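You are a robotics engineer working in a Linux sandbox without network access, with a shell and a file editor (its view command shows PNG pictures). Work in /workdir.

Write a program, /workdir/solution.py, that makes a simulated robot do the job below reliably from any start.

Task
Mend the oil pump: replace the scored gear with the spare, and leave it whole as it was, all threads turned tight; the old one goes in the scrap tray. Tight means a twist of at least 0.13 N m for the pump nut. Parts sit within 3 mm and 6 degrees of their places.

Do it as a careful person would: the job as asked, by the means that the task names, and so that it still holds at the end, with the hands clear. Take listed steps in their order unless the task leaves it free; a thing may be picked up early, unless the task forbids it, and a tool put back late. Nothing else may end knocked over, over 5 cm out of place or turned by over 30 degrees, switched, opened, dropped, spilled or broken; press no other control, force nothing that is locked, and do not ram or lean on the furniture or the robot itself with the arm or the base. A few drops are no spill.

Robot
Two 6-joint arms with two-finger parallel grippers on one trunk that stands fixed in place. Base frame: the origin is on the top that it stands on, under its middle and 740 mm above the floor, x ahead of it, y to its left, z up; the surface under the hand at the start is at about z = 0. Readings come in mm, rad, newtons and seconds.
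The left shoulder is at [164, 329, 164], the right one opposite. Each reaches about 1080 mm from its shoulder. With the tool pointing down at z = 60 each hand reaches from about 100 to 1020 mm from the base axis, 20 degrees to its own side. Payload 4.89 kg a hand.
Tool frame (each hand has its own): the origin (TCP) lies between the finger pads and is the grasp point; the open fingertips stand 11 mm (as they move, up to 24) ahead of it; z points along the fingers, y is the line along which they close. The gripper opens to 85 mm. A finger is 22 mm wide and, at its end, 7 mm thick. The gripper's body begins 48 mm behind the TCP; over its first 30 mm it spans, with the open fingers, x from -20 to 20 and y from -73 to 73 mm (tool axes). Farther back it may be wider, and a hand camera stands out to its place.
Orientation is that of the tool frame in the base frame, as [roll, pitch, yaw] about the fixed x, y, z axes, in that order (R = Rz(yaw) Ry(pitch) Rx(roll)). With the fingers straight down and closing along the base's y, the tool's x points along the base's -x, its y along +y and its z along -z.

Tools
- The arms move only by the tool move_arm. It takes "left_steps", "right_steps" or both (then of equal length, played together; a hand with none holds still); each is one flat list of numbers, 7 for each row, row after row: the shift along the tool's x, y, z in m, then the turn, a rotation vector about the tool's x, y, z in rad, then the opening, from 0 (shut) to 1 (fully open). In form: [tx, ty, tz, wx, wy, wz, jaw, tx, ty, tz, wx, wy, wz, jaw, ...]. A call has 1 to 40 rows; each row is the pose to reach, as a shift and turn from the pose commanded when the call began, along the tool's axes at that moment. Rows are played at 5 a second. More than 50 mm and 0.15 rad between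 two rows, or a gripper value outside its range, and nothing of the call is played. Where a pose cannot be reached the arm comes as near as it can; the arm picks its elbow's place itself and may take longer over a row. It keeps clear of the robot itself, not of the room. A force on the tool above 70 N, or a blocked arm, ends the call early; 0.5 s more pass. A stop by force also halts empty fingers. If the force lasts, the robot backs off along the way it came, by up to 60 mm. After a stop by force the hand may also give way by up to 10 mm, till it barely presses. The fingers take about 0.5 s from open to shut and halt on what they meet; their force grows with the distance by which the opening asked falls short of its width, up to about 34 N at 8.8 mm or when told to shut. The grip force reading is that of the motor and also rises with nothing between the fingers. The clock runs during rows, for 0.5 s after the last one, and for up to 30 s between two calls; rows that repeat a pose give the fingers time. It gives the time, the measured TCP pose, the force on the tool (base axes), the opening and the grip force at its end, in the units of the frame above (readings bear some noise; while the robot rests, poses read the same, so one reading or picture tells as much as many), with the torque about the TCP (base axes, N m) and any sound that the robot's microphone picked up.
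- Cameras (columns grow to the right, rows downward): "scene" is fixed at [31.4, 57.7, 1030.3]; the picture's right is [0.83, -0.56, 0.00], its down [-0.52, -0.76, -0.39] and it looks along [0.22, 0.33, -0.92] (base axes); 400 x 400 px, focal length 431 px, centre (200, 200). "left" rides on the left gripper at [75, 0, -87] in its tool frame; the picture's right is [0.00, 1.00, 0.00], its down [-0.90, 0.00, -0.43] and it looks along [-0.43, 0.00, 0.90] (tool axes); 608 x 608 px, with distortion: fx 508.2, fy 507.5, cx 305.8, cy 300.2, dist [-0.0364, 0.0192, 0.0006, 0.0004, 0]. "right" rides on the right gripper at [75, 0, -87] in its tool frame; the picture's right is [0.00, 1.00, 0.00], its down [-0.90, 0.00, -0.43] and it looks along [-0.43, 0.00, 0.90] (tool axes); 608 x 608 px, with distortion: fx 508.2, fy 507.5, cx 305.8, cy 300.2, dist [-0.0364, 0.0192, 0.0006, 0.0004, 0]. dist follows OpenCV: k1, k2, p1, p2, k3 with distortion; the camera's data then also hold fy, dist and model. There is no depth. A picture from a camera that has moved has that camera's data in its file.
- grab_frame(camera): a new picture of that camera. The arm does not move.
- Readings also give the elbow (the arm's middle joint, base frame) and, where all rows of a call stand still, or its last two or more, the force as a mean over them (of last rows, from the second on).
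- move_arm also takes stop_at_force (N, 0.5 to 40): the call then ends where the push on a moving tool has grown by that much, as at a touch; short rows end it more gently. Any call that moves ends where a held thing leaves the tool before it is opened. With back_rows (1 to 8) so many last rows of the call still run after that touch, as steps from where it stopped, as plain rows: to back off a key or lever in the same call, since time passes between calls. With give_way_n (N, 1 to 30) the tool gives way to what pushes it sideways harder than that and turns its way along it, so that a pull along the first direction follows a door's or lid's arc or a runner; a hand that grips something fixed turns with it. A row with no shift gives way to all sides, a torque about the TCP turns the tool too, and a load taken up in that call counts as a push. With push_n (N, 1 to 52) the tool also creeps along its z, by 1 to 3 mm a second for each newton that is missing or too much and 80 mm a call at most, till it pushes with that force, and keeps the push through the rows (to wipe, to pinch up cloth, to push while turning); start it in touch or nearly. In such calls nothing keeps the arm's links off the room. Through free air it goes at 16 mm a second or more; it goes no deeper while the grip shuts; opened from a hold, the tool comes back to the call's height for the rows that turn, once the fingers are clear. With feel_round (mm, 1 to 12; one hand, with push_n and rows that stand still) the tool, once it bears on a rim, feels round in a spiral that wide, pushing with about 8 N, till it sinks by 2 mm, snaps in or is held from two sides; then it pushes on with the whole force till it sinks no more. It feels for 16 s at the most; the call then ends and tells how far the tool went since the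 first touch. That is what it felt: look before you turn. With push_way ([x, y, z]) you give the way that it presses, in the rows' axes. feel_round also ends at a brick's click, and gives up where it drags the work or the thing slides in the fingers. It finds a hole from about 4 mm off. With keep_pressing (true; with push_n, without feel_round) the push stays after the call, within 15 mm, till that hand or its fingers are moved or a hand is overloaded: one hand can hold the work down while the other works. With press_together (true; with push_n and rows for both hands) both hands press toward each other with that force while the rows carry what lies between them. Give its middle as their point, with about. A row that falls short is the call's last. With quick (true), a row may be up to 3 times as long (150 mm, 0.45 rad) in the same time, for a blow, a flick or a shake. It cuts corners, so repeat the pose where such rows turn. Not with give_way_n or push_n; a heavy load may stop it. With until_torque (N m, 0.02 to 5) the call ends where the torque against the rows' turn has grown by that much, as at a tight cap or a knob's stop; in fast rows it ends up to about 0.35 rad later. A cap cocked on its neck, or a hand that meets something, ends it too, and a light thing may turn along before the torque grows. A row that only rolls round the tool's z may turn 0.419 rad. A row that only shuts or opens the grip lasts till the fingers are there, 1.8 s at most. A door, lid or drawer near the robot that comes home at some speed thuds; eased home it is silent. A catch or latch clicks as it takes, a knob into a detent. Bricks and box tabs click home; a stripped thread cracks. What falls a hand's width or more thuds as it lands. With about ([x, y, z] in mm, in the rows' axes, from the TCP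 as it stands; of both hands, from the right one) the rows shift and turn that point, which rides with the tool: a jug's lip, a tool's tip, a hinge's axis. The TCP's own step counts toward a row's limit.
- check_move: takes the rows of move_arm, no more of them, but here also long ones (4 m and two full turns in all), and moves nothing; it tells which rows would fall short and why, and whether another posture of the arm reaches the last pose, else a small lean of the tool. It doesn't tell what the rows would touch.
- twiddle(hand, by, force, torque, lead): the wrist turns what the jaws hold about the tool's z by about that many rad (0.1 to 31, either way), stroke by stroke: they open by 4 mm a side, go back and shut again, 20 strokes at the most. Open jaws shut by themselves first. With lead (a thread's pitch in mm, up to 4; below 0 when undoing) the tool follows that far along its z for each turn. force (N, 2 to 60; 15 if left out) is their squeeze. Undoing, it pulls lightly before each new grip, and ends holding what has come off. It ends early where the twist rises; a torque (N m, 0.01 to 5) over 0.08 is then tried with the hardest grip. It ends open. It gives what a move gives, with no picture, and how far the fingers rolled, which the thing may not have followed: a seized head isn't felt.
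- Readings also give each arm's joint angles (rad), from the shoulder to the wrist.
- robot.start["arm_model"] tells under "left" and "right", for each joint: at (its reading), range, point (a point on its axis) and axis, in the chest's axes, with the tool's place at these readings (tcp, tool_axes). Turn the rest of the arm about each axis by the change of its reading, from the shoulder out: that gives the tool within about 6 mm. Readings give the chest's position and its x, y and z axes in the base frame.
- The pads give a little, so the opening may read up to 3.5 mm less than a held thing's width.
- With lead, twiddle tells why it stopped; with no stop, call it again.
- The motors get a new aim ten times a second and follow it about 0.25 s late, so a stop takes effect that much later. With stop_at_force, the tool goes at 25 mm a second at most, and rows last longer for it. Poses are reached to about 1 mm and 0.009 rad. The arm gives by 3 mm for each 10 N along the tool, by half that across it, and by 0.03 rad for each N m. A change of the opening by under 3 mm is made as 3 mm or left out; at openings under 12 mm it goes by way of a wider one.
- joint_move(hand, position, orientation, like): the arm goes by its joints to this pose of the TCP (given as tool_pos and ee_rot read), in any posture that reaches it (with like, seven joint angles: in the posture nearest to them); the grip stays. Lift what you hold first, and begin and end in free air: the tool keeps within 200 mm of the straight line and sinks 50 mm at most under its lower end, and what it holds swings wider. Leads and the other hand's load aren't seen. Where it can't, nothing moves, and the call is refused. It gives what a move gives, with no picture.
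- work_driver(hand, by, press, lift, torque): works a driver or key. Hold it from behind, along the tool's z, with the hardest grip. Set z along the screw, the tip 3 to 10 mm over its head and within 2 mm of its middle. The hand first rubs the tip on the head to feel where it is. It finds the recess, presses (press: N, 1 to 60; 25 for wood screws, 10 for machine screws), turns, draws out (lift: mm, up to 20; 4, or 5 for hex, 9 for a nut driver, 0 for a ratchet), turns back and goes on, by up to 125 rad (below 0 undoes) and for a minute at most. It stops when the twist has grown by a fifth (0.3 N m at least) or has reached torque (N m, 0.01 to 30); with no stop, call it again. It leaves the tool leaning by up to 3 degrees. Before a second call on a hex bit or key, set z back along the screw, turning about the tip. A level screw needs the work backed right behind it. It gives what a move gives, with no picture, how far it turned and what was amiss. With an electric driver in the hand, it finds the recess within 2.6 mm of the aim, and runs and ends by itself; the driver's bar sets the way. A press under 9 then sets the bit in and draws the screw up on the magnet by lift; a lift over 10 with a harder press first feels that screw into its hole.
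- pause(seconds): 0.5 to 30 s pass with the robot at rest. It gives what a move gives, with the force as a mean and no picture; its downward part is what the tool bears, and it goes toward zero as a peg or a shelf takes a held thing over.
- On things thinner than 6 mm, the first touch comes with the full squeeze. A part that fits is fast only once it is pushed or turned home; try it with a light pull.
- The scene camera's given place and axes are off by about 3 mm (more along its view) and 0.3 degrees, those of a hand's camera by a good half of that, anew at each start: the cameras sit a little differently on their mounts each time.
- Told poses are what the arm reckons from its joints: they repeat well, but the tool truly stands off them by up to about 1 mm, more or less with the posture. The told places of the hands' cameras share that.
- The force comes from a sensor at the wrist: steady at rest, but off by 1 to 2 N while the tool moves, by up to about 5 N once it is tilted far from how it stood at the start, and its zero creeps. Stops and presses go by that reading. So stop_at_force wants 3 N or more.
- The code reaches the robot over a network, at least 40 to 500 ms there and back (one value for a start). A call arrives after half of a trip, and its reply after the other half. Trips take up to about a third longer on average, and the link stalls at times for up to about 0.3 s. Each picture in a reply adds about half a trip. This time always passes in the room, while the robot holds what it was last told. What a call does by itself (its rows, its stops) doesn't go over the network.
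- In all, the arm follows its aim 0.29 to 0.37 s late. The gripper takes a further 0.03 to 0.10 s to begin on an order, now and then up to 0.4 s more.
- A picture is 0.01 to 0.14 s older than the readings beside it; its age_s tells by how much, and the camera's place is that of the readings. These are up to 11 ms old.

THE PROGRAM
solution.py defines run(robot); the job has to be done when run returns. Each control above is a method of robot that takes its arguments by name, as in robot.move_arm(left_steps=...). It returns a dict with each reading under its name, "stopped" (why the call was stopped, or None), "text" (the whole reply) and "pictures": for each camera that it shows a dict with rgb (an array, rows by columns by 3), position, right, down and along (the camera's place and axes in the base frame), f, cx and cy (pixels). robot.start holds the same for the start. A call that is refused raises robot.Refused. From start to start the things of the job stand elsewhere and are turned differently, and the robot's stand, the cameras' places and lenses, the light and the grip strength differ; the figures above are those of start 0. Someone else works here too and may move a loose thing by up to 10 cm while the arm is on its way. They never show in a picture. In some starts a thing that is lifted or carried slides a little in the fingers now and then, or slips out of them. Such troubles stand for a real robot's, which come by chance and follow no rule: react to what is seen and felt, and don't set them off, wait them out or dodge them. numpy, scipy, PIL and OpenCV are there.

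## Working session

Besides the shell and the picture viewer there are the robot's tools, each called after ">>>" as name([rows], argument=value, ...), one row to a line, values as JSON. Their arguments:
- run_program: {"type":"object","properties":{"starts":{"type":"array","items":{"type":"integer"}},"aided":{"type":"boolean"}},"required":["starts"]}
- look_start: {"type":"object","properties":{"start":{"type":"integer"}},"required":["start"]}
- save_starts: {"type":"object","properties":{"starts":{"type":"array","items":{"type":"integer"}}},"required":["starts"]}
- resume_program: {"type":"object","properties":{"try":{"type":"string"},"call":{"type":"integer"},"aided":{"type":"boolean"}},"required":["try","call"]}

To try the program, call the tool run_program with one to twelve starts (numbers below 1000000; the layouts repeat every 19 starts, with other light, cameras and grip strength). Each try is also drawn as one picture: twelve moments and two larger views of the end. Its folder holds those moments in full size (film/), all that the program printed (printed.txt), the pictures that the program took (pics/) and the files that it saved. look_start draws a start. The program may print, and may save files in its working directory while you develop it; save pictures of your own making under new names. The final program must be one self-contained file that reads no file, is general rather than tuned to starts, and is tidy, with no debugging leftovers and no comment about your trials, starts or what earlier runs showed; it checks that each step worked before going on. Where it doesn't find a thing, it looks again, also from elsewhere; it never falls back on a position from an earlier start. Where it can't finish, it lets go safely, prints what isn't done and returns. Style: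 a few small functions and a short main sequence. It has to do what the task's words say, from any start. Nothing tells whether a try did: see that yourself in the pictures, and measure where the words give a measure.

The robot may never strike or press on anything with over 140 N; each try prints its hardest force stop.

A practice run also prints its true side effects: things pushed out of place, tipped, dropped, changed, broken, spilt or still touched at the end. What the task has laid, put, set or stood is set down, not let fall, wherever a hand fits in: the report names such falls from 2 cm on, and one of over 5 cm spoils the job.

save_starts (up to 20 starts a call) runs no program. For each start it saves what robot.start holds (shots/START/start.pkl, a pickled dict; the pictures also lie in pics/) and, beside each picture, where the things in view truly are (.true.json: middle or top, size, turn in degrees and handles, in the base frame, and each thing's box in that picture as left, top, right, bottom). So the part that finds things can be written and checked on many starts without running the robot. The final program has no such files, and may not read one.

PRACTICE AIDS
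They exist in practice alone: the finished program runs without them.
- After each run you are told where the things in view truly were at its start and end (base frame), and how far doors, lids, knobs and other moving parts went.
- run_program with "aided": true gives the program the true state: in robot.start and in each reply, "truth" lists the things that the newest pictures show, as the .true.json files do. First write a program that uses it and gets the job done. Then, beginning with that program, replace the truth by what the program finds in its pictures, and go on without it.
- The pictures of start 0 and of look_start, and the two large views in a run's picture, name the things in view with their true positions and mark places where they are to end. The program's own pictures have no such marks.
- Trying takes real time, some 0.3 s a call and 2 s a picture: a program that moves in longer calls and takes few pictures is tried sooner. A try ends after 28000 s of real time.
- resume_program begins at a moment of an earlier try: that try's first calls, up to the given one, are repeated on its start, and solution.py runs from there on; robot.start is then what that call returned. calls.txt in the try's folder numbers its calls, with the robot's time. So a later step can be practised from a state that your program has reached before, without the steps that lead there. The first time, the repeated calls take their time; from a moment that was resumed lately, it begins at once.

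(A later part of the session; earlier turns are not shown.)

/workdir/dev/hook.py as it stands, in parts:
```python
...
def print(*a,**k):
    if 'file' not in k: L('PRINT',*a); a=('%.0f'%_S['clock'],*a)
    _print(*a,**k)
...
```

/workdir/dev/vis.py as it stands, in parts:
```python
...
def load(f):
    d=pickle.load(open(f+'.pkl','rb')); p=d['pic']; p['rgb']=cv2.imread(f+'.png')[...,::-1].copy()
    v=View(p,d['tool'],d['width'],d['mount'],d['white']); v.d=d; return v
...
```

```bash
cd /workdir; cat src/f_work.py src/g_steps.py
```

```text
# ---------------------------------------------------------------- looking and handling

SURVEY = [np.array([x, y, z, 0, 0.445, 0]) for x, y, z in (
    (290, 160, 420), (370, 260, 360), (300, 20, 360), (420, 110, 360), (200, 210, 340), (300, -140, 360))]
YAWS = np.arange(-1.57, 3.7, 0.26)
SURE = 0.3
TRIES = 6


class Worker:
    """The right hand at the bench: finds parts, picks them up and puts them down."""

    def __init__(self, robot):
        self.hand, self.bench = Hand(robot, "right"), Bench()

    def choose(self, stances, jaw, part=None):
        """The reachable one of these stances that keeps the hand clearest of everything but the part."""
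        solid, dangers, points = self.bench.heights(part), self.bench.dangers(part), hand_points(jaw)
        ranked = []
        for rank, stance in enumerate(stances):
            hand = apply(pose_of(stance), points)
            cells = self.bench.cells(hand)
            if (hand[:, 2] > solid[cells]).all():
                crowding = np.maximum(dangers[cells] + 3 - hand[:, 2], 0).mean()
                ranked.append((10 * crowding + 0.3 * abs(stance[3] - self.hand.aim[3]) + 0.4 * abs(stance[3] - 0.8), rank))
        for _, rank in sorted(ranked)[:20]:
            above = np.r_[stances[rank][:2], max(stances[rank][2], 170), stances[rank][3:]]
            if self.hand.reaches(np.r_[self.hand.aim[:2], max(self.hand.aim[2], 170), self.hand.aim[3:]],
                                 above, stances[rank]):
                return stances[rank]
        raise Failed("the hand has no room there")

    def come_over(self, stance):
        """Carry hand and load over everything on the way, to this stance or straight above it."""
        hand, top = self.hand, 0
        points, dangers = hand_points(max(hand.jaw, hand.width)), self.bench.dangers(hand.held)
        if hand.held:
            points = np.vstack([points, apply(hand.grip, hand.held.shape.points)])
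        for passing in [hand.aim, *between(hand.aim, stance, 5, 0.07)]:
            passed = apply(pose_of(passing), points)
            top = max(top, passing[2] + (dangers[self.bench.cells(passed)] - passed[:, 2]).max() + 9)
        start, end = (np.r_[spot[:2], max(spot[2], top), spot[3:]] for spot in (hand.aim, stance))
        hand.go(start, end, end)

    def look_from(self, stance):
        self.come_over(stance)
        if self.hand.aim[2] > stance[2] + 1:
            self.hand.go(stance, stance)
        return self.hand.look()

    def survey(self, stances):
        self.hand.set_jaw(OPEN)
        views = [self.look_from(stance) for stance in stances if self.hand.reaches(stance)]
        self.bench.note_bare(views)
        return views

    def settle(self, part, views, pose, give, reaches=(6, 4, 2.5, 2)):
        """Fit a part to the pictures from this pose on; gives its worst agreement with them and the pose."""
        others = self.bench.things(part)
        pose = fit(views, [(part.shape, pose)], give, others, reaches=reaches)[0] @ pose
        return min(view.agreement(part.shape, pose, part.tint, others) for view in views), pose

    def inspect(self, part, guess):
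        """Look at a place from close by, from two sides, and note the part's pose if it is there."""
        middle = middle_of(part.shape, guess)
        height = max(middle[2] + 60 + 1.2 * part.shape.radius, 120)
        stance = self.choose([np.r_[middle[:2], height, yaw, 0, 0] for yaw in YAWS[::2]], OPEN, part)
        self.hand.jaw = OPEN
        aside = np.r_[25 * pose_of(stance)[:3, 1], 0, 0, 0]
        views = [self.look_from(stance + side * aside) for side in (-1, 1)]
        level = self.bench.heights(part)[self.bench.cells(middle)]
        near = lambda pose, slack: (norm(middle_of(part.shape, pose)[:2] - middle[:2]) < 45 + slack
                                    and (slack or not self.bench.is_twin(part, pose)))
        best = 0, None
        for rests in (part.spins(shift(*-middle[:2]) @ guess), part.rests(level, False), part.rests(level, True)):
            for _, pose in search(views[0], part.shape, part.tint, rests, near, 2) if rests else []:
                pose = self.settle(part, views[:1], pose, (2, 2, 0, 0, 0, 0.05), (4, 2.5))[1]
                best = max(best, self.settle(part, views, pose, (3, 3, 3, 0.03, 0.03, 0.05)), key=lambda hit: hit[0])
            if best[0] > SURE + 0.15:
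                break
        if best[0] < SURE or self.bench.is_twin(part, best[1]):
            return False
        part.pose = best[1] @ turn(z=round(heading(inv(best[1]) @ guess) / part.period) * part.period)
        return True

    def candidates(self, part, views, fallen):
        """Where the survey's pictures suggest that the part lies, the likeliest first."""
        bench, hits = self.bench, []
        top = bench.heights(part)[bench.cells(place_of(bench.seat(42, 0)))]
        for z in (0, top) if fallen and part is not bench.tray else (0,):
            rests = part.rests(z, False) + (part.rests(z, True)[::2] if fallen else [])
            hits += [hit for view in views for hit in search(view, part.shape, part.tint, rests,
                                                             bench.hiding_places(part, z))]
        distinct = []
        for score, pose in sorted(hits, key=lambda hit: -hit[0]):
            middle = middle_of(part.shape, pose)
            if score > 0.2 and not bench.is_twin(part, pose) and all(
                    norm(middle - middle_of(part.shape, other)) > 25 for other in distinct):
                distinct.append(pose)
        return distinct[:3]

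    def find(self, part):
        """Bring the part's pose up to date: look where it last was, then all over the bench."""
        last = part.pose
        if last is not None and self.inspect(part, last):
            return
        part.pose = None
        for stances, fallen in ((SURVEY[:3], last is not None), (SURVEY[3:], True)):
            for guess in self.candidates(part, self.survey(stances), fallen):
                if last is not None and tilt(guess) < 0.5:
                    guess = guess @ turn(z=round(heading(inv(guess) @ last) / part.period) * part.period)
                with suppress(Failed):
                    if self.inspect(part, guess):
                        return
        raise Failed(f"the {part.name} is nowhere to be seen")

    def grasps(self, part):
        """Tool poses that hold an upright part from above."""
        step = {PLATE: PI, NUT: FLAT, GEAR: PI / 12}[part.shape]
        first = PI / 2 if part.shape is NUT else 0
        return [upright(part.pose) @ shift(z=part.grasp_z) @ turn(z=first + yaw) @ DOWN
                for yaw in np.arange(0, 2 * PI - 0.01, step)]

    def pick(self, part):
        """Take hold of a part that was just found, after a last look from above it."""
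        hand, jaw = self.hand, part.width + 17
        stance = self.choose([stance_of(grasp, 1.0) for grasp in self.grasps(part)], jaw, part)
        hand.jaw = jaw
        view = self.look_from(stance + 55 * Z)
        score, pose = self.settle(part, [view], part.pose, (1.5, 1.5, 0.2, 0.003, 0.003, 0.03))
        if score < SURE:
            raise Failed(f"the {part.name} is no longer where it was")
        stance = stance_of(pose @ inv(part.pose) @ pose_of(stance), stance[3])
        stance[4:], part.pose = 0, pose
        hand.go(stance + 45 * Z)
        if hand.go(stance + 12 * Z, stance, step=4, stop_at_force=7):
            raise Failed(f"the fingers met something on their way to the {part.name}")
        self.take_hold(part)

    def take_hold(self, part):
        hand = self.hand
        hand.set_jaw(SHUT)
        if not -3.5 < hand.width - part.width < 4.5:
            raise Failed(f"the fingers missed the {part.name}")
        hand.held, hand.grip = part, inv(hand.pose) @ part.pose
        hand.grip = shift(y=-middle_of(part.shape, hand.grip)[1]) @ hand.grip

    def check_grip(self):
        """See how the held part sits in the fingers, for it may have slid."""
        hand, part = self.hand, self.hand.held
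        view, best = hand.look(), (0, None)
        for slide, swing in [(0, 0)] + [(slide, swing) for slide in (0, 3, 6, 9) for swing in (0, -0.12, 0.12)][1:]:
            pose = hand.pose @ shift(z=slide + 15) @ turn(y=swing) @ shift(z=-15) @ hand.grip
            pose = fit([view], [(part.shape, pose)], (1.5, 0.4, 2, 0.005, 0.03, 0.03), axes=hand.pose,
                       reaches=(7, 5, 3, 2))[0] @ pose
            best = max(best, (view.agreement(part.shape, pose, part.tint), pose), key=lambda hit: hit[0])
            if best[0] > 0.55:
                break
        if best[0] > 0.2:
            hand.grip = inv(hand.pose) @ best[1]

    def put(self, goals, exact=False):
        """Lower the held part onto one of the goals, till it touches; gives the goal and how far short it ended."""
        hand, part = self.hand, self.hand.held
        stances = [stance_of(goal @ inv(hand.grip), 1.0) for goal in goals]
        stance = self.choose(stances, part.width + 17, part)
        goal = next(goal for goal, other in zip(goals, stances) if other is stance)
        self.come_over(stance + 8 * Z)
        if exact:
            self.check_grip()
            stance = stance_of(goal @ inv(hand.grip), stance[3])
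            hand.go(np.r_[stance[:2], hand.aim[2], stance[3:]])
        try:
            hand.go(stance + 5 * Z, step=2 if exact else 5, stop_at_force=7) or hand.go(
                stance - 6 * Z, step=1, stop_at_force=4)
        finally:
            part.pose = hand.pose @ hand.grip
        return goal, part.pose[2, 3] - goal[2, 3]

    def release(self):
        hand = self.hand
        hand.let_go(hand.held.width + 17)
        hand.go(hand.aim + 50 * Z)


# ---------------------------------------------------------------- the steps of the job

TIGHT = 0.22
STROKE = 5 * FLAT


def closed_pump(pose):
    return [(BODY, pose), (PLATE, pose @ shift(z=PLATE_Z))]


def spot_pump(bench, views):
    """The pose of the closed pump in the survey's pictures."""
    roominess, best = bench.roominess(330), (SURE, None)
    for view in views:
        for _, plate in search(view, PLATE, GREY, bench.plate.rests(PLATE_Z, False),
                               lambda pose, slack: slack or roominess[bench.cells(place_of(pose))] > 0.4, 2):
            pose = plate @ shift(z=-PLATE_Z)
            pose = fit(views, closed_pump(pose), (3, 3, 0, 0, 0, 0.05))[0] @ pose
            score = np.mean([other.agreement(*thing, GREY, closed_pump(pose)[:1])
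                             for other in views for thing in closed_pump(pose)])
            best = max(best, (score, pose), key=lambda hit: hit[0])
    return best[1]


def locate_pump(worker):
    """Find the pump, and from all round it learn how the camera sits on the hand."""
    hand, bench = worker.hand, worker.bench
    for stances in (SURVEY[:3], SURVEY[3:]):
        views = worker.survey(stances)
        pose = spot_pump(bench, views)
        if pose is not None:
            break
    else:
        raise Failed("the pump is nowhere to be seen")
    bench.body.pose = pose
    close = [worker.look_from(np.r_[pose[:2, 3], 160, yaw, 0, 0]) for yaw in (-PI / 2, 0, PI / 2, PI)]
    motion, mount = fit(views + close, closed_pump(pose), (3, 3, 0, 0, 0, 0.03), loose_mount=True,
                        reaches=(12, 8, 6, 4, 3, 2, 2))
    bench.body.pose, hand.mount = motion @ pose, hand.mount @ mount
    bench.plate.pose = bench.seat(0, PLATE_Z)
    if min(view.agreement(PLATE, bench.plate.pose, GREY) for view in close) < SURE:
        raise Failed("the pump does not look as it should")
    bench.ports.pose = bench.seat(0, 25) @ turn(x=PI / 2) @ shift(z=-48)
    for nut, x in zip(bench.nuts, (-STUD_X, STUD_X)):
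        nut.pose = bench.seat(x, NUT_Z)


def is_at(part, goal, across, along):
    """Whether the part stands upright at the goal, within so many mm across and along its axis."""
    offset = place_of(inv(goal) @ part.pose)
    return norm(offset[:2]) < across and abs(offset[2]) < along and tilt(part.pose) < 0.08


def roll_nut(hand, way, **stops):
    """One stroke with the held nut, along its thread: up for way 1, down for way -1."""
    roll = hand.mid_yaw + way * 2.75 - hand.aim[3]
    return hand.go(hand.aim + roll * (YAW + Z * PITCH / (2 * PI)), **stops)


def regrip_nut(worker, way):
    hand, nut = worker.hand, worker.hand.held
    nut.pose = hand.pose @ hand.grip
    hand.let_go(nut.width + 11)
    hand.go(hand.aim - way * STROKE * YAW)
    worker.take_hold(nut)


def is_on_thread(hand):
    """Pull lightly at the held nut."""
    rest, height, push = hand.aim, hand.stance[2], hand.push
    hand.go(rest + 3 * Z, rest + 3 * Z)
    caught = hand.stance[2] - height < 1.5 or push - hand.push > 4
    if caught:
        hand.go(rest)
    return caught


def take(worker, part):
    """Get a part that was just found into the hand, upright and free to be lifted."""
    hand, bench = worker.hand, worker.bench
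    if tilt(part.pose) > 0.3:
        raise Failed(f"the {part.name} has fallen over")
    worker.pick(part)
    if part in bench.nuts and any(is_at(part, bench.seat(x, NUT_Z), 4, 14) for x in (-STUD_X, STUD_X)):
        for _ in range(14):
            if not is_on_thread(hand):
                return
            roll_nut(hand, 1)
            if not is_on_thread(hand):
                return
            regrip_nut(worker, 1)
        raise Failed(f"the {part.name} does not come off")


def set_aside(worker, part):
    """Take a part off the pump and stand it on the bench."""
    worker.survey(SURVEY[:1])
    worker.find(part)
    if part.pose[2, 3] < 30 and tilt(part.pose) < 0.1:
        return
    spots = worker.bench.free_spots(part)
    take(worker, part)
    for spot in spots:
        turns = [0] if part.shape is PLATE else np.arange(12) * PI / 6
        if worker.put([spot @ turn(z=angle) for angle in turns])[1] < 8:
            return worker.release()
    raise Failed(f"there is no place for the {part.name}")


def tell_gears(worker):
    """See which of the two gears in the open pump is the scored one, by its rust."""
    bench = worker.bench
    worker.hand.jaw = OPEN
    view = worker.look_from(np.r_[place_of(bench.seat(0, 150)), wrap(heading(bench.body.pose) - 0.8, PI) + 0.8, 0, 0])
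    seats = [bench.seat(x, GEAR_Z) for x in (-SHAFT_X, SHAFT_X)]
    shaft_end = np.c_[polygon(3.5, 16, 0, 0, 0), np.full(16, GEAR.height)]
    pixels = [view.project(apply(seat, shaft_end)).round().astype(int) for seat in seats]
    rust = [view.tinted(RUST)[spots[:, 1], spots[:, 0]].mean() for spots in pixels]
    if np.ptp(rust) < 0.4:
        raise Failed("neither gear looks scored")
    bench.drive.pose, bench.scored.pose = (seats[k] for k in np.argsort(rust))


def is_in_tray(bench):
    inside = apply(inv(bench.tray.pose), bench.scored.middle())
    return np.abs(inside[:2]).max() < 48 and inside[2] < 40


def scrap(worker):
    """Take the scored gear out and stand it in the tray."""
    bench = worker.bench
    worker.find(bench.tray)
    worker.find(bench.scored)
    if not is_in_tray(bench):
        take(worker, bench.scored)
        worker.put([upright(bench.tray.pose) @ shift(z=3.6) @ turn(z=angle) for angle in np.arange(12) * PI / 6])
        worker.release()
        worker.find(bench.tray)
        worker.find(bench.scored)
    if not is_in_tray(bench):
        raise Failed("the scored gear is not in the tray")


def meshing_pose(worker):
    """The pose in the empty pocket in which a gear meshes with the drive gear."""
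    bench, drive = worker.bench, worker.bench.drive
    side = np.sign(apply(inv(bench.body.pose), place_of(drive.pose))[0])
    worker.hand.jaw = OPEN
    view = worker.look_from(np.r_[place_of(drive.pose)[:2], 150, wrap(heading(bench.body.pose) - 0.8, PI) + 0.8, 0, 0])
    score, pose = max((worker.settle(drive, [view], spin, (0.5, 0.5, 0.3, 0, 0, 0.05), (4, 3, 2))
                       for spin in drive.spins(drive.pose)), key=lambda hit: hit[0])
    if score < 0.15:
        raise Failed("the drive gear's teeth cannot be made out")
    drive.pose = pose
    return bench.seat(-side * SHAFT_X, GEAR_Z) @ turn(z=TOOTH / 2 - heading(inv(bench.body.pose) @ pose))


def insert(worker, part, seat, turns):
    """Put the held part into its seat, trying a little differently where it catches."""
    for x, y, angle in [(0, 0, 0), (0, 0, 0), (0.8, 0, 0.08), (-0.8, 0, -0.08), (0, 0.8, 0.16), (0, -0.8, -0.16)]:
        goal = seat @ shift(x, y) @ turn(z=angle * (part.shape is GEAR))
        if worker.put([goal @ turn(z=other) for other in turns], exact=True)[1] < 2.5:
            return
    raise Failed(f"the {part.name} does not go into its seat")


def refit(worker, part, seat, turns):
    """Bring a part from the bench into its seat, and see that it sits there."""
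    worker.find(part)
    if not is_at(part, seat, 2, 2):
        take(worker, part)
        insert(worker, part, seat, turns)
        worker.release()
        worker.find(part)
    if not is_at(part, seat, 2, 2):
        raise Failed(f"the {part.name} is not in its seat")


def fit_spare(worker):
    refit(worker, worker.bench.spare, meshing_pose(worker), np.arange(10) * TOOTH)


def fit_plate(worker):
    refit(worker, worker.bench.plate, worker.bench.seat(0, PLATE_Z), [0])


def fasten(worker, nut, x):
    """Run a nut down its stud and turn it tight."""
    hand, seat = worker.hand, worker.bench.seat(x, NUT_Z)
    worker.find(nut)
    if is_at(nut, seat, 2, 6):
        worker.pick(nut)
    else:
        take(worker, nut)
        insert(worker, nut, seat @ shift(z=THREAD_Z - NUT_Z), np.arange(12) * PI / 6)
        hand.go(hand.aim - Z)
    for _ in range(10):
        if roll_nut(hand, -1, until_torque=0.12) or (hand.pose @ hand.grip)[2, 3] < NUT_Z + 1.8:
            break
        regrip_nut(worker, -1)
    nut.pose = seat
    for _ in range(3):
        hand.twiddle(by=12, lead=PITCH, force=30, torque=TIGHT)
        if hand.stopped:
            break
    tight = "torque asked for" in hand.stopped
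    hand.go(hand.aim + 50 * Z)
    worker.find(nut)
    if not (tight and is_at(nut, seat, 2, 1.5)):
        raise Failed(f"the {nut.name} is not tight")


def recover(worker):
    """After a mishap: set down what is still held, and lift the hand clear."""
    hand = worker.hand
    if hand.held and hand.width > hand.held.width / 2:
        with suppress(Failed):
            part = hand.held
            hand.go(np.r_[hand.aim[:2], 20, hand.aim[3:]], step=3, stop_at_force=5)
            part.pose = hand.pose @ hand.grip
    with suppress(Failed):
        hand.let_go(min(max(hand.jaw, hand.width + 14), OPEN))
        hand.go(np.r_[hand.aim[:2], max(hand.aim[2], 170), hand.aim[3:]])


def attempt(worker, step, *arguments):
    """Do a step, starting it again from a fresh look whenever it fails."""
    for _ in range(TRIES):
        try:
            step(worker, *arguments)
            return True
        except (Failed, worker.hand.robot.Refused) as trouble:
            print("Trouble:", trouble)
            recover(worker)
    return False


def run(robot):
    with suppress(Failed):
        park(Hand(robot, "left"))
    worker = Worker(robot)
    first, second = worker.bench.nuts
    steps = [("find the pump", locate_pump),
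             ("take off the first nut", set_aside, first),
             ("take off the second nut", set_aside, second),
             ("take off the end plate", set_aside, worker.bench.plate),
             ("tell which gear is scored", tell_gears),
             ("put the scored gear in the scrap tray", scrap),
             ("fit the spare gear", fit_spare),
             ("put the end plate back", fit_plate),
             ("tighten the first nut", fasten, first, -STUD_X),
             ("tighten the second nut", fasten, second, STUD_X)]
    while steps and attempt(worker, *steps[0][1:]):
        steps.pop(0)
    with suppress(Failed):
        worker.hand.go(np.r_[worker.hand.aim[:2], 320, worker.hand.aim[3:]])
    print("Not done: " + "; ".join(step[0] for step in steps) if steps else "The pump is mended.")
```

```bash
cd /workdir; cat dev/hook.py dev/vis.py dev/build.sh; ls runs; ls shots | head -50
```

```text
# ======== development hook (not part of the final program)
import pickle, time as _time, traceback, os
_log=open('log.txt','w'); _S={'clock':0,'n':0,'truth':[],'calls':0}
def L(*a): print('%6.1f #%d'%(_S['clock'],_S['calls']),*a,file=_log,flush=True)
def P(p): return 'None' if p is None else '(%.1f %.1f %.1f|%.1f %.1f)'%(*p[:3,3],np.degrees(heading(p)),np.degrees(tilt(p)))
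def F(v,n=1): return '('+' '.join(f'{x:.{n}f}' for x in v)+')'
def TR(part,pose):
    if pose is None: return ''
    m=middle_of(part.shape,pose); ts=[t for t in _S['truth'] or [] if 'centre' in t]
    if not ts: return ''
    t=min(ts,key=lambda t:norm(np.array(t['centre'])-m)+(0 if part.name.split()[-1][:4] in t['name'] or part.name[:5] in t['name'] else 30))
    return 'T %s %s yaw %s tilt %s d=%s'%(t['name'],F(t['centre'],0),t.get('yaw'),t.get('tilt'),F(m-t['centre']))
class _Robot:
    def __init__(s,r): s.r=r; s.start=r.start; s.Refused=r.Refused
    def __getattr__(s,name):
        def f(**kw):
            r=getattr(s.r,name)(**kw); _S['calls']+=1
            _S['clock']=r.get('clock',_S['clock'])
            if name=='grab_frame': _S['truth']=r.get('truth'); _S['pic']=r['pictures'][kw['camera']]
            elif name=='check_move':
                if 'short' in r['text']: L('      check',r['text'][:170])
            else:
                extra=[l[:200] for l in r['text'].split('\n') if not l.startswith(('clock','left_','right_','chest','right joints allow','left joints allow','stopped'))]
                o={k:v for k,v in kw.items() if 'steps' not in k}
                L('      ',name[:4],len(kw.get('right_steps',[]))//7,o or '',F(r['right_tool_pos']),'y%.2f'%(r['right_joint angles'][0]-r['right_joint angles'][6]),'w',r['right_gripper_width'],'F',F(r['right_force']),'Tz',r['right_wrist_torque'][2],(r['stopped'] or '')[:110],*extra)
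            return r
        return f
def _wrap(owner,name,after):
    f=getattr(owner,name) if owner else globals()[name]
    def g(*a,**k):
        t=_time.process_time(); r=f(*a,**k); after(r,_time.process_time()-t,*a); return r
    g.__name__=name
    setattr(owner,name,g) if owner else globals().__setitem__(name,g)
def _look(v,dt,h):
    _S['n']+=1; n='v%03d'%_S['n']; p=dict(_S['pic']); cv2.imwrite(n+'.png',p.pop('rgb')[...,::-1]); v.n=n
    pickle.dump(dict(pic=p,tool=h.pose,width=h.width,mount=h.mount,white=h.white,truth=_S['truth'],grip=h.grip,held=h.held and h.held.name,poses={q.name:q.pose for q in _S['w'].bench.parts}),open(n+'.pkl','wb')); L('    look',n)
_wrap(Hand,'look',_look)
_wrap(Worker,'__init__',lambda r,dt,w,_:_S.__setitem__('w',w))
_wrap(Worker,'settle',lambda r,dt,w,part,views,*a:L('    settle',part.name,len(views),'%.2f'%r[0],P(r[1])))
_wrap(Worker,'inspect',lambda r,dt,w,part,g:L('  INSPECT',part.name,r,P(part.pose),TR(part,part.pose),'cpu %.1f'%dt))
_wrap(Worker,'candidates',lambda r,dt,w,part,*a:L('  CAND',part.name,*map(P,r),'cpu %.1f'%dt))
_wrap(Worker,'pick',lambda r,dt,w,part,*a:L('  PICK',part.name,P(part.pose),TR(part,part.pose),'w',w.hand.width))
_wrap(Worker,'put',lambda r,dt,w,*a:L('  PUT',P(r[0]),'short %.1f'%r[1]))
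_cg=Worker.check_grip
def _check(w):
    h=w.hand; old=h.grip; r=_cg(w); d=h.grip@inv(old); part=h.held
    L('  GRIP',part.name,'moved',F(middle_of(part.shape,h.grip)-middle_of(part.shape,old)),F(np.degrees(Rotation.from_matrix(d[:3,:3]).as_rotvec())),TR(part,h.pose@h.grip)); return r
Worker.check_grip=_check
_wrap(None,'locate_pump',lambda r,dt,w:L('PUMP',P(w.bench.body.pose),F(w.hand.mount[:3,3])))
_at=attempt
def attempt(w,step,*a):
    L('STEP',step.__name__,*[getattr(x,'name',x) for x in a]); return _at(w,step,*a)
_print=print
def print(*a,**k):
    if 'file' not in k: L('PRINT',*a); a=('%.0f'%_S['clock'],*a)
    _print(*a,**k)
_run=run
def run(robot):
    try: _run(_Robot(robot))
    except Exception: print(traceback.format_exc()[-900:])
import pickle,sys,time,glob
for f_ in sorted(glob.glob('/workdir/src/[a-z]_*.py')): exec(open(f_).read())
def load(f):
    d=pickle.load(open(f+'.pkl','rb')); p=d['pic']; p['rgb']=cv2.imread(f+'.png')[...,::-1].copy()
    v=View(p,d['tool'],d['width'],d['mount'],d['white']); v.d=d; return v
def bench_of(v):
    b=Bench()
    for q in b.parts: q.pose=v.d['poses'].get(q.name)
    return b
def overlay(view,things,box=None,sc=3,others=(),pad=12):
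    im=np.clip(view.image*1.2,0,255).astype(np.uint8); im[view.open==0,2]=110
    pts=np.vstack([view.edges(sh,po,[*things,*others])[1] for sh,po in things]) if things else np.zeros((0,2))
    if box is None: lo=np.maximum(pts.min(0)-pad,0).astype(int); hi=np.minimum(pts.max(0)+pad,607).astype(int)
    else: lo,hi=np.array(box[:2]),np.array(box[2:])
    im=cv2.resize(im[lo[1]:hi[1],lo[0]:hi[0]],None,fx=sc,fy=sc,interpolation=cv2.INTER_CUBIC)
    for u in (pts-lo+0.5)*sc-0.5: cv2.circle(im,(int(round(u[0])),int(round(u[1]))),1,(255,0,0),-1)
    return im
def sheet(ims,f='/tmp/m.png',cols=2):
    w=max(i.shape[1] for i in ims);h=max(i.shape[0] for i in ims); W=np.zeros((h*((len(ims)+cols-1)//cols),w*cols,3),np.uint8)
    for k,i in enumerate(ims): W[k//cols*h:k//cols*h+i.shape[0],k%cols*w:k%cols*w+i.shape[1]]=i
    cv2.imwrite(f,W[...,::-1])
def P(p): return '(%.1f %.1f %.1f|%.1f %.1f)'%(*p[:3,3],np.degrees(heading(p)),np.degrees(np.arccos(np.clip(p[2,2],-1,1))))
#!/bin/bash
cd /workdir; cat src/[a-z]_*.py > solution.py
[ "$1" = final ] || cat dev/hook.py $@ >> solution.py
python3 -c "exec(open('/workdir/solution.py').read().split('# ======== dev')[0])" && wc -l solution.py
002_start1
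003_start1
004_start1
005_start1
006_start1
007_start1
008_start1
009_start1
010_start1
011_start0
012_start18
013_start10
013_start12
013_start13
013_start15
013_start17
013_start18
013_start2
013_start3
013_start6
013_start9
014_start13
015_start2
015_start9
016_start0
016_start1
016_start2
016_start3
016_start4
016_start5
0
1
10
11
12
13
14
15
16
17
18
2
3
4
5
6
7
8
9
```

View /workdir/runs/016_start4/film.png

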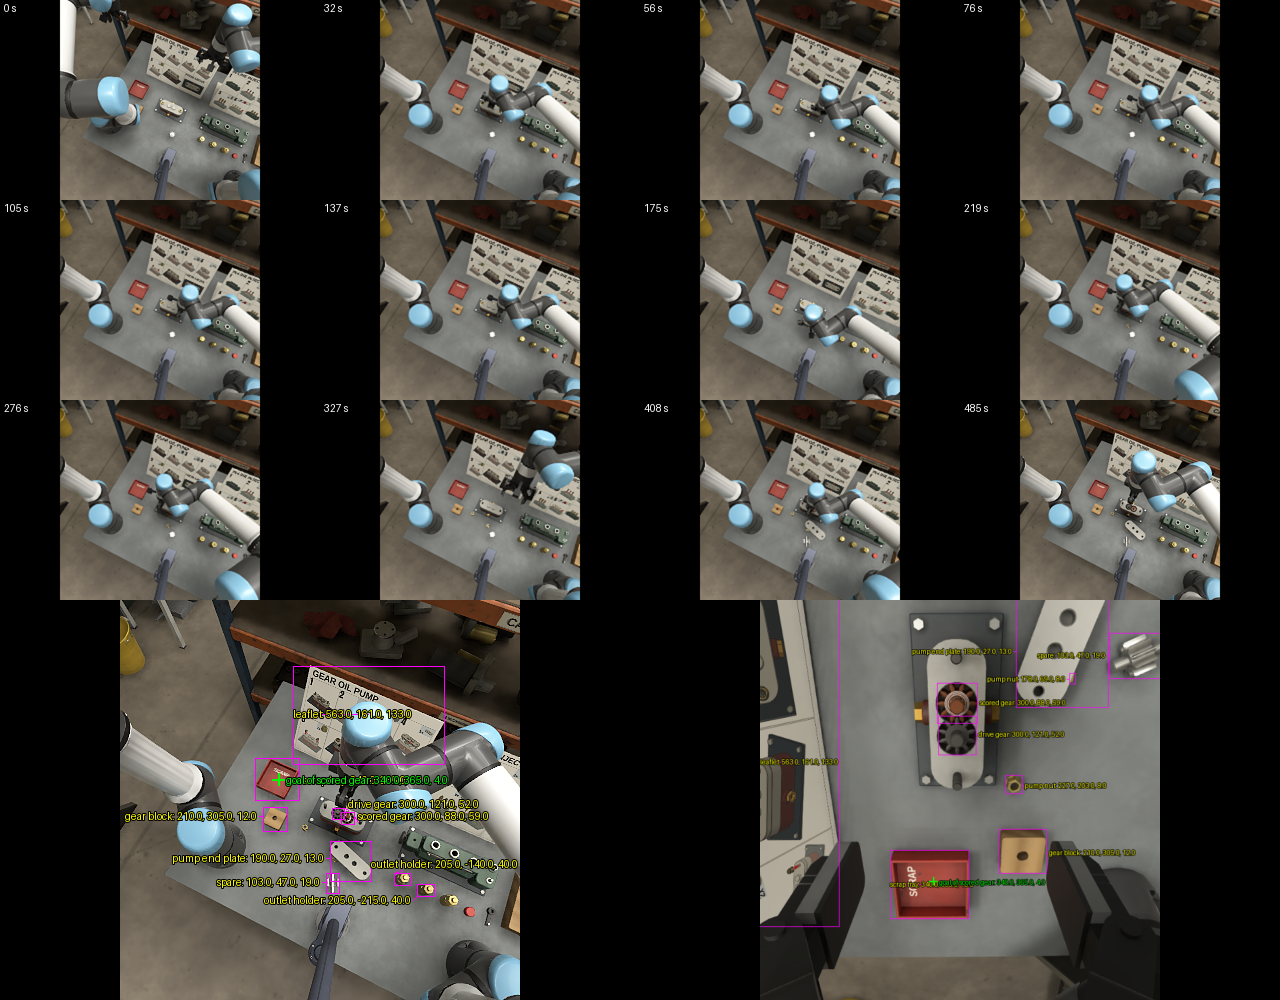

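```bash
cd /workdir; grep -n -B6 -A3 "slipped" runs/016_start4/log.txt runs/016_start1/log.txt | cut -c1-260
```

```text
runs/016_start4/log.txt-180- 292.1 #170        move 2  (299.7 163.8 118.6) y-1.52 w 16.7 F (0.2 0.4 -9.1) Tz 0.0 
runs/016_start4/log.txt-181- 293.0 #171        move 1  (299.7 163.8 118.6) y-1.52 w 16.7 F (-1.2 -1.4 -0.4) Tz 0.0 
runs/016_start4/log.txt-182- 296.5 #172        move 14  (298.9 164.3 120.0) y3.72 w 16.7 F (-3.7 -0.3 -0.1) Tz 0.01 
runs/016_start4/log.txt-183- 297.7 #173        move 2  (299.0 164.2 122.6) y3.72 w 16.7 F (-1.5 0.2 -1.7) Tz 0.0 
runs/016_start4/log.txt-184- 297.7 #174       check right hand would fall short: row 7, 8, 9 (row 7: joint 6 at its end (1 is at the shoulder); short by 6.0 mm and 2.583 rad; another posture of the arm reaches the last pos
runs/016_start4/log.txt-185- 300.9 #176        move 14  (208.7 163.5 137.1) y2.24 w 0.0 F (0.3 -1.0 -1.4) Tz 0.01 stopped in row 12 (right hand): the held thing left the tool; the commanded pose is now the measured one heard: thud
runs/016_start4/log.txt:186: 300.9 #176 PRINT Trouble: the second nut slipped out of the fingers
runs/016_start4/log.txt-187- 302.3 #177        move 2  (208.6 163.5 137.1) y2.24 w 13.9 F (0.1 -0.8 -1.1) Tz 0.0 
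runs/016_start4/log.txt-188- 303.2 #178        move 1  (208.4 163.2 170.2) y2.24 w 13.9 F (-0.3 -0.4 -0.6) Tz 0.0 
runs/016_start4/log.txt-189- 304.8 #179        move 2  (208.5 163.2 170.2) y2.24 w 85.3 F (-0.2 -0.3 -0.7) Tz 0.0 
--
runs/016_start4/log.txt-245- 351.5 #220     settle end plate 1 0.85 (299.4 104.3 70.8|90.1 0.1)
runs/016_start4/log.txt-246- 352.8 #221        move 1  (299.2 104.1 137.3) y1.57 w 73.1 F (-0.5 -1.0 -0.7) Tz 0.01 
runs/016_start4/log.txt-247- 356.0 #222        move 12 {'stop_at_force': 7} (299.4 104.1 92.7) y1.57 w 72.8 F (-0.2 0.2 0.0) Tz 0.0 
runs/016_start4/log.txt-248- 358.0 #223        move 2  (299.3 104.0 92.7) y1.57 w 56.1 F (0.0 -0.5 -0.4) Tz 0.0 
runs/016_start4/log.txt-249- 358.0 #223   PICK end plate (299.4 104.3 70.8|90.1 0.1) T pump end plate (300 105 81) yaw -90.0 tilt 0 d=(-0.6 -0.7 0.6) w 56.1
runs/016_start4/log.txt-250- 359.7 #225        move 7  (194.3 146.3 131.7) y1.57 w 0.0 F (0.2 -0.4 -0.6) Tz 0.01 stopped in row 5 (right hand): the held thing left the tool; the commanded pose is now the measured one
runs/016_start4/log.txt:251: 359.7 #225 PRINT Trouble: the end plate slipped out of the fingers
runs/016_start4/log.txt-252- 361.0 #226        move 2  (194.3 146.3 131.6) y1.57 w 13.9 F (0.4 -0.3 -0.8) Tz 0.01 
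runs/016_start4/log.txt-253- 362.0 #227        move 1  (194.3 146.0 169.2) y1.56 w 13.9 F (0.1 -1.0 -1.0) Tz 0.0 
runs/016_start4/log.txt-254- 363.5 #228        move 2  (194.3 146.1 169.4) y1.57 w 84.7 F (0.4 -1.1 -1.2) Tz -0.01 
--
runs/016_start1/log.txt-204- 317.3 #190     settle end plate 1 0.88 (349.5 54.0 70.8|-90.0 0.4)
runs/016_start1/log.txt-205- 318.5 #191        move 1  (349.3 54.1 137.3) y1.57 w 73.2 F (-0.7 -0.6 0.2) Tz 0.0 
runs/016_start1/log.txt-206- 321.6 #192        move 12 {'stop_at_force': 7} (349.4 54.2 92.6) y1.57 w 73.2 F (-0.2 0.1 0.0) Tz 0.01 
runs/016_start1/log.txt-207- 323.0 #193        move 2  (349.4 54.1 92.2) y1.57 w 55.9 F (-0.3 -0.3 1.3) Tz 0.05 
runs/016_start1/log.txt-208- 323.0 #193   PICK end plate (349.5 54.0 70.8|-90.0 0.4) T pump end plate (350 55 81) yaw -90.0 tilt 0 d=(-0.6 -1.1 0.6) w 55.9
runs/016_start1/log.txt-209- 324.5 #195        move 7  (254.6 48.0 131.3) y1.57 w 0.0 F (0.2 -0.3 -0.3) Tz -0.01 stopped in row 4 (right hand): the held thing left the tool; the commanded pose is now the measured one
runs/016_start1/log.txt:210: 324.5 #195 PRINT Trouble: the end plate slipped out of the fingers
runs/016_start1/log.txt-211- 325.8 #196        move 2  (254.5 48.0 131.2) y1.57 w 13.9 F (0.0 -0.6 0.1) Tz -0.01 
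runs/016_start1/log.txt-212- 326.8 #197        move 1  (254.5 48.2 169.9) y1.57 w 13.9 F (-0.2 -0.6 -0.5) Tz -0.03 
runs/016_start1/log.txt-213- 328.5 #198        move 2  (254.5 48.3 170.3) y1.57 w 85.2 F (0.1 -0.2 -0.9) Tz -0.02 
--
runs/016_start1/log.txt-327- 433.8 #282     settle spare gear 1 0.58 (243.8 122.6 0.8|4.5 0.3)
runs/016_start1/log.txt-328- 434.9 #283        move 1  (243.7 122.6 113.7) y0.61 w 30.7 F (-0.3 0.0 -0.6) Tz -0.01 
runs/016_start1/log.txt-329- 438.1 #284        move 12 {'stop_at_force': 7} (243.9 123.0 68.9) y0.61 w 30.7 F (0.5 -0.3 0.0) Tz 0.0 
runs/016_start1/log.txt-330- 439.4 #285        move 2  (243.9 123.0 69.0) y0.61 w 13.7 F (0.3 -0.3 0.2) Tz -0.01 
runs/016_start1/log.txt-331- 439.4 #285   PICK spare gear (243.8 122.6 0.8|4.5 0.3) T spare (245 124 29) yaw 112.0 tilt 0 d=(-1.1 -1.5 1.2) w 13.7
runs/016_start1/log.txt-332- 441.6 #287        move 8  (328.2 55.5 163.4) y1.04 w 0.0 F (-0.4 -0.3 0.2) Tz -0.02 stopped in row 7 (right hand): the held thing left the tool; the commanded pose is now the measured one heard: thud
runs/016_start1/log.txt:333: 441.6 #287 PRINT Trouble: the spare gear slipped out of the fingers
runs/016_start1/log.txt-334- 442.9 #288        move 2  (328.0 55.6 163.4) y1.04 w 13.9 F (-0.5 -0.6 0.1) Tz -0.03 
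runs/016_start1/log.txt-335- 443.9 #289        move 1  (327.9 55.5 170.4) y1.04 w 13.9 F (0.4 -0.3 -1.0) Tz -0.03 
runs/016_start1/log.txt-336- 446.4 #290        move 6  (349.0 70.1 150.1) y1.57 w 85.2 F (-0.7 0.3 -0.1) Tz 0.0 
```

```bash
cd /workdir; cat dev/t6.py; grep -B1 "GRIP" runs/01[56]*/log.txt | cut -c1-200 | head -60; ls runs/016_start4 | grep -v '^v[0-9]'; cat runs/016_start1/printed.txt | head -20
```

```text
exec(open('/workdir/dev/vis.py').read())
ims=[]
for f in sys.argv[1:]:
    v=load(f); sh={'spare gear':GEAR,'end plate':PLATE}.get(v.d['held'],NUT); p0=v.tool@v.d['grip']
    p=fit([v],[(sh,p0)],(1.5,.4,2,.005,.03,.03),axes=v.tool,reaches=(7,5,3,2))[0]@p0
    print(f,v.agreement(sh,p0,GREY),v.agreement(sh,p,GREY))
    ims+= [overlay(v,[(sh,p0)],(215,255,395,455),3),overlay(v,[(sh,p)],(215,255,395,455),3)]
sheet(ims[::2]+ims[1::2],cols=len(ims)//2)
runs/016_start0/log.txt- 697.3 #411     look v085
runs/016_start0/log.txt: 697.3 #411   GRIP spare gear moved (1.1 -0.3 -2.5) (0.2 -1.1 0.2) T spare (300 89 125) yaw 143.0 tilt 1 d=(0.4 -1.2 3.2)
--
runs/016_start0/log.txt- 706.1 #416     look v086
runs/016_start0/log.txt: 706.1 #416   GRIP spare gear moved (0.2 -0.0 -0.3) (0.1 -0.3 -0.1) T spare (300 92 109) yaw 144.0 tilt 1 d=(-0.2 -1.8 4.2)
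--
runs/016_start0/log.txt- 713.4 #421     look v087
runs/016_start0/log.txt: 713.4 #421   GRIP spare gear moved (0.4 0.2 0.2) (-0.0 -0.0 0.1) T spare (300 92 109) yaw 148.0 tilt 1 d=(0.7 -1.2 3.6)
--
runs/016_start0/log.txt- 720.6 #426     look v088
runs/016_start0/log.txt: 720.6 #426   GRIP spare gear moved (-0.5 -0.0 -0.1) (0.1 0.1 -0.2) T spare (301 91 109) yaw 139.0 tilt 1 d=(-0.4 -1.1 3.6)
--
runs/016_start0/log.txt- 727.8 #431     look v089
runs/016_start0/log.txt: 727.8 #431   GRIP spare gear moved (0.2 -0.3 -0.3) (0.0 -0.3 0.1) T spare (300 91 109) yaw 152.0 tilt 1 d=(0.6 -1.5 3.6)
--
runs/016_start2/log.txt- 466.6 #272     look v040
runs/016_start2/log.txt: 466.6 #272   GRIP spare gear moved (1.6 -0.3 -2.8) (0.3 -1.1 0.1) T spare (351 39 111) yaw 108.0 tilt 0 d=(-0.4 -1.2 3.4)
--
runs/016_start2/log.txt- 474.2 #277     look v041
runs/016_start2/log.txt: 474.2 #277   GRIP spare gear moved (0.3 -0.2 0.0) (-0.1 -0.0 0.3) T spare (350 41 106) yaw 108.0 tilt 1 d=(0.1 -1.6 3.3)
--
runs/016_start2/log.txt- 481.1 #282     look v042
runs/016_start2/log.txt: 481.1 #282   GRIP spare gear moved (-0.4 0.1 0.3) (-0.1 0.0 0.1) T spare (351 41 106) yaw 113.0 tilt 1 d=(-0.1 -1.4 2.5)
--
runs/016_start2/log.txt- 488.2 #287     look v043
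runs/016_start2/log.txt: 488.2 #287   GRIP spare gear moved (0.5 0.2 -0.6) (0.0 0.1 -0.1) T spare (350 42 108) yaw 103.0 tilt 1 d=(-0.2 -1.4 3.8)
--
runs/016_start2/log.txt- 495.4 #292     look v044
runs/016_start2/log.txt: 495.4 #292   GRIP spare gear moved (-0.7 -0.3 0.4) (-0.0 -1.3 0.7) T spare (351 42 108) yaw 117.0 tilt 0 d=(0.6 -1.4 3.4)
--
runs/016_start2/log.txt- 502.5 #297     look v045
runs/016_start2/log.txt: 502.5 #297   GRIP spare gear moved (0.6 0.3 -0.5) (0.0 -0.2 -0.3) T spare (350 40 108) yaw 99.0 tilt 1 d=(-0.5 -1.3 3.6)
--
runs/016_start3/log.txt- 433.7 #270     look v039
runs/016_start3/log.txt: 433.7 #270   GRIP spare gear moved (2.1 -0.8 -2.9) (0.1 -1.3 -0.3) T spare (350 38 138) yaw -180.0 tilt 0 d=(0.9 -1.5 3.5)
--
runs/016_start3/log.txt- 443.2 #275     look v040
runs/016_start3/log.txt: 443.2 #275   GRIP spare gear moved (-0.1 -0.2 -0.3) (0.1 -0.4 0.0) T spare (350 42 107) yaw -180.0 tilt 1 d=(0.8 -2.2 3.5)
--
runs/016_start3/log.txt- 449.9 #280     look v041
runs/016_start3/log.txt: 449.9 #280   GRIP spare gear moved (0.1 0.2 -0.3) (0.0 -0.4 0.1) T spare (351 40 107) yaw -175.0 tilt 1 d=(0.7 -1.5 3.4)
--
runs/016_start5/log.txt- 430.4 #269     look v038
runs/016_start5/log.txt: 430.4 #269   GRIP spare gear moved (1.3 0.8 -2.8) (0.3 -1.3 0.3) T spare (250 90 125) yaw 144.0 tilt 1 d=(-2.5 -2.0 4.0)
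calls.txt
film
film.png
log.txt
pics
printed.txt
solution.py
324 Trouble: the end plate slipped out of the fingers
442 Trouble: the spare gear slipped out of the fingers
484 Trouble: the spare gear has fallen over
494 Trouble: the spare gear has fallen over
504 Trouble: the spare gear has fallen over
513 Trouble: the spare gear has fallen over
522 Trouble: the spare gear has fallen over
527 Not done: fit the spare gear; put the end plate back; tighten the first nut; tighten the second nut
```

```bash
cd /workdir; python3 dev/t6.py runs/016_start0/v085 runs/016_start3/v039; sed -n '/GRIP spare/,+14p' runs/016_start5/log.txt | cut -c1-220 | head -30
```

```text
runs/016_start0/v085 0.5829198814285219 0.6580301013477639
runs/016_start3/v039 0.3385873844337147 0.6369439528858905
 430.4 #269   GRIP spare gear moved (1.3 0.8 -2.8) (0.3 -1.3 0.3) T spare (250 90 125) yaw 144.0 tilt 1 d=(-2.5 -2.0 4.0)
 431.7 #270        move 1  (250.1 90.7 164.4) y1.06 w 13.9 F (-0.6 -0.7 -1.3) Tz -0.01 
 437.3 #271        move 33 {'stop_at_force': 7} (249.7 90.8 121.4) y1.06 w 13.9 F (-0.4 -0.6 -0.9) Tz 0.01 stopped in row 25 (right hand): the force on the tool changed by as much as was asked; the commanded pose now 
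 437.3 #271   PUT (248.5 88.9 29.8|0.3 0.0) short 27.3
 437.3 #271 PRINT Trouble: the hand has no room there
 438.5 #272        move 34 {'stop_at_force': 5} (249.7 90.8 121.3) y1.06 w 13.9 F (-0.4 -0.7 -0.5) Tz 0.0 stopped in row 3 (right hand): the force on the tool changed by as much as was asked; the commanded pose now l
 439.9 #273        move 2  (249.7 90.9 121.5) y1.06 w 28.4 F (-0.4 -0.7 1.2) Tz 0.01 
 441.1 #274        move 2  (249.7 91.0 170.5) y1.06 w 28.4 F (-0.3 -0.3 0.5) Tz -0.02 
 443.5 #275        move 6  (248.6 120.9 150.0) y1.57 w 85.3 F (0.0 0.3 1.3) Tz 0.0 
 443.5 #276     look v039
 443.5 #276     settle drive gear 1 0.54 (248.5 121.3 30.4|90.5 0.0)
 443.5 #276     settle drive gear 1 0.42 (248.3 121.0 30.2|93.7 0.0)
 443.5 #276     settle drive gear 1 0.20 (248.3 121.1 30.2|102.9 0.0)
 443.5 #276     settle drive gear 1 0.22 (248.4 121.4 30.3|73.4 0.0)
 443.5 #276     settle drive gear 1 0.19 (248.2 120.9 30.2|76.1 0.0)
```

View /tmp/m.png

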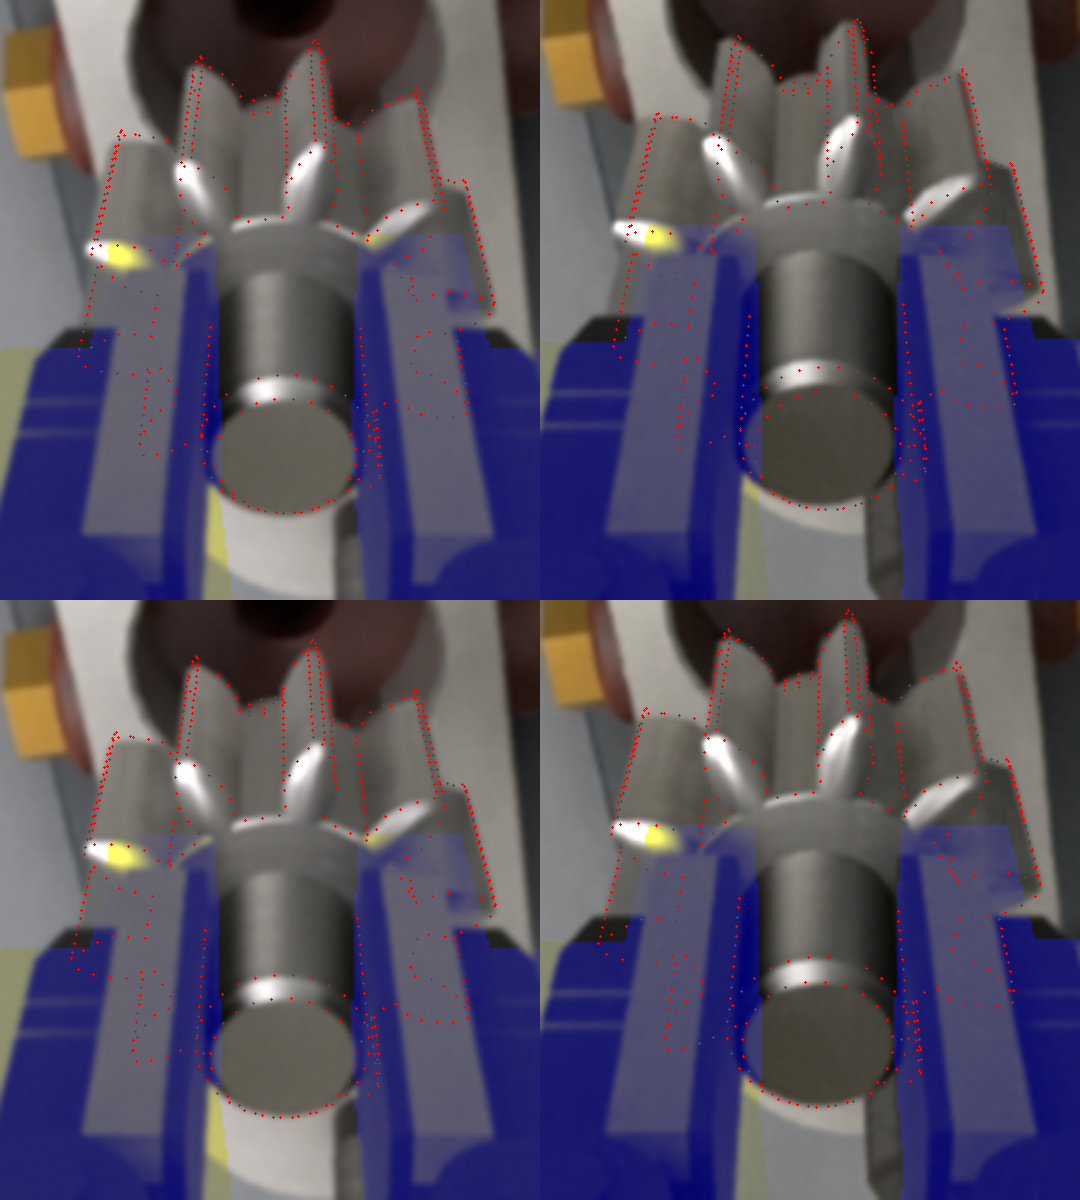

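```bash
cd /workdir; python3 - <<'E'
import pickle,numpy as np
s=pickle.load(open('shots/0/start.pkl','rb'))
m=s['arm_model']['right']
print(m if not isinstance(m,dict) else {k:v for k,v in m.items()})
E
grep -E "settle end plate 2|INSPECT end" runs/016_start4/log.txt runs/016_start1/log.txt | cut -c14-190 | head -24; cat runs/01[56]*/log.txt | grep "check right" | sed 's/.*(row [0-9]*: //' | cut -c1-40 | sort | uniq -c
```

```text
{'at': [0.75433, 0.18588, 0.0, 1.27741, 1.46451, 1.56957, 0.75433], 'range': [[-2.96706, 2.96706], [-1.65806, 1.95477], [0.0, 0.0], [0.03491, 2.86234], [-1.15192, 4.76475], [-2.96706, 2.96706], [-3.05433, 3.05433]], 'point': [[60.0, -420.0, 0.0], [-34.5, -319.4, 0.0], [-34.5, -319.4, 0.0], [112.5, -361.1, 417.7], [396.5, -94.2, 459.8], [309.5, -1.6, 459.8], [382.4, 67.0, 359.9]], 'axis': [[0.0, 0.0, 1.0], [-0.6848, 0.7287, 0.0], [0.0, 0.0, 0.0], [-0.6848, 0.7287, 0.0], [0.6848, -0.7287, 0.0], [-0.7287, -0.6848, -0.0012], [0.0, 0.0018, -1.0]], 'slides': [False, False, False, False, False, False, False], 'tcp': [382.4, 67.3, 217.8], 'tool_axes': [[-1.0, 0.0001, 0.0], [0.0001, 1.0, 0.0018], [0.0, 0.0018, -1.0]]}
t4/log.txt: 347.8 #217     settle end plate 2 0.84 (299.5 104.1 70.6|90.2 0.2)
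t4/log.txt: 347.8 #217   INSPECT end plate True (299.5 104.1 70.6|90.2 0.2) T pump end plate (300 105 81) yaw -90.0 tilt 0 d=(-0.5 -0.9 0.5) cpu 0.6
t4/log.txt: 371.3 #236     settle end plate 2 0.59 (297.4 104.9 65.1|90.2 3.6)
t4/log.txt: 371.3 #236     settle end plate 2 0.13 (307.4 133.3 69.4|74.8 1.6)
t4/log.txt: 371.3 #236   INSPECT end plate True (297.4 104.9 65.1|90.2 3.6) T scored gear (300 88 59) yaw -72.0 tilt 0 d=(-1.9 16.9 16.9) cpu 1.0
t4/log.txt: 395.1 #256     settle end plate 2 0.66 (299.9 104.3 59.1|90.9 2.6)
t4/log.txt: 395.1 #256   INSPECT end plate True (299.9 104.3 59.1|90.9 2.6) T scored gear (300 88 59) yaw -72.0 tilt 0 d=(-0.6 16.0 10.9) cpu 0.7
t4/log.txt: 419.2 #276     settle end plate 2 0.63 (300.2 104.4 58.2|90.9 3.2)
t4/log.txt: 419.2 #276   INSPECT end plate True (300.2 104.4 58.2|90.9 3.2) T scored gear (300 88 59) yaw -72.0 tilt 0 d=(-0.3 16.1 10.0) cpu 0.7
t4/log.txt: 444.2 #296     settle end plate 2 0.63 (300.2 104.4 57.8|90.9 3.0)
t4/log.txt: 444.2 #296     settle end plate 2 -0.01 (345.3 112.0 58.9|20.8 2.5)
t4/log.txt: 444.2 #296   INSPECT end plate True (300.2 104.4 57.8|90.9 3.0) T scored gear (300 88 59) yaw -72.0 tilt 0 d=(-0.3 16.1 9.7) cpu 1.0
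t4/log.txt: 468.5 #316     settle end plate 2 0.61 (300.2 104.4 57.7|90.7 2.7)
t4/log.txt: 468.5 #316     settle end plate 2 -0.01 (345.2 111.1 59.1|19.7 1.9)
t4/log.txt: 468.5 #316   INSPECT end plate True (300.2 104.4 57.7|90.7 2.7) T scored gear (300 88 59) yaw -72.0 tilt 0 d=(-0.2 16.1 9.5) cpu 1.0
t1/log.txt: 313.3 #187     settle end plate 2 0.83 (349.7 53.9 70.4|-89.8 0.5)
t1/log.txt: 313.3 #187     settle end plate 2 0.14 (377.9 43.7 71.6|-128.9 2.4)
t1/log.txt: 313.3 #187   INSPECT end plate True (349.7 53.9 70.4|-89.8 0.5) T pump end plate (350 55 81) yaw -90.0 tilt 0 d=(-0.4 -1.2 0.2) cpu 1.0
t1/log.txt: 336.4 #206     settle end plate 2 0.38 (345.4 55.0 67.1|-85.3 5.7)
t1/log.txt: 336.4 #206     settle end plate 2 0.06 (374.9 53.4 71.6|-125.0 0.4)
t1/log.txt: 336.4 #206     settle end plate 2 0.84 (315.8 64.8 84.6|54.5 4.3)
t1/log.txt: 336.4 #206     settle end plate 2 0.34 (347.6 53.6 64.9|90.8 2.8)
t1/log.txt: 336.4 #206   INSPECT end plate True (315.8 64.8 84.6|-125.5 4.3) T pump end plate (315 66 95) yaw -125.0 tilt 8 d=(0.0 -0.9 0.4) cpu 1.7
      5 joint 3 at its end (1 is at the shoulder
      9 joint 6 at its end (1 is at the shoulder
```

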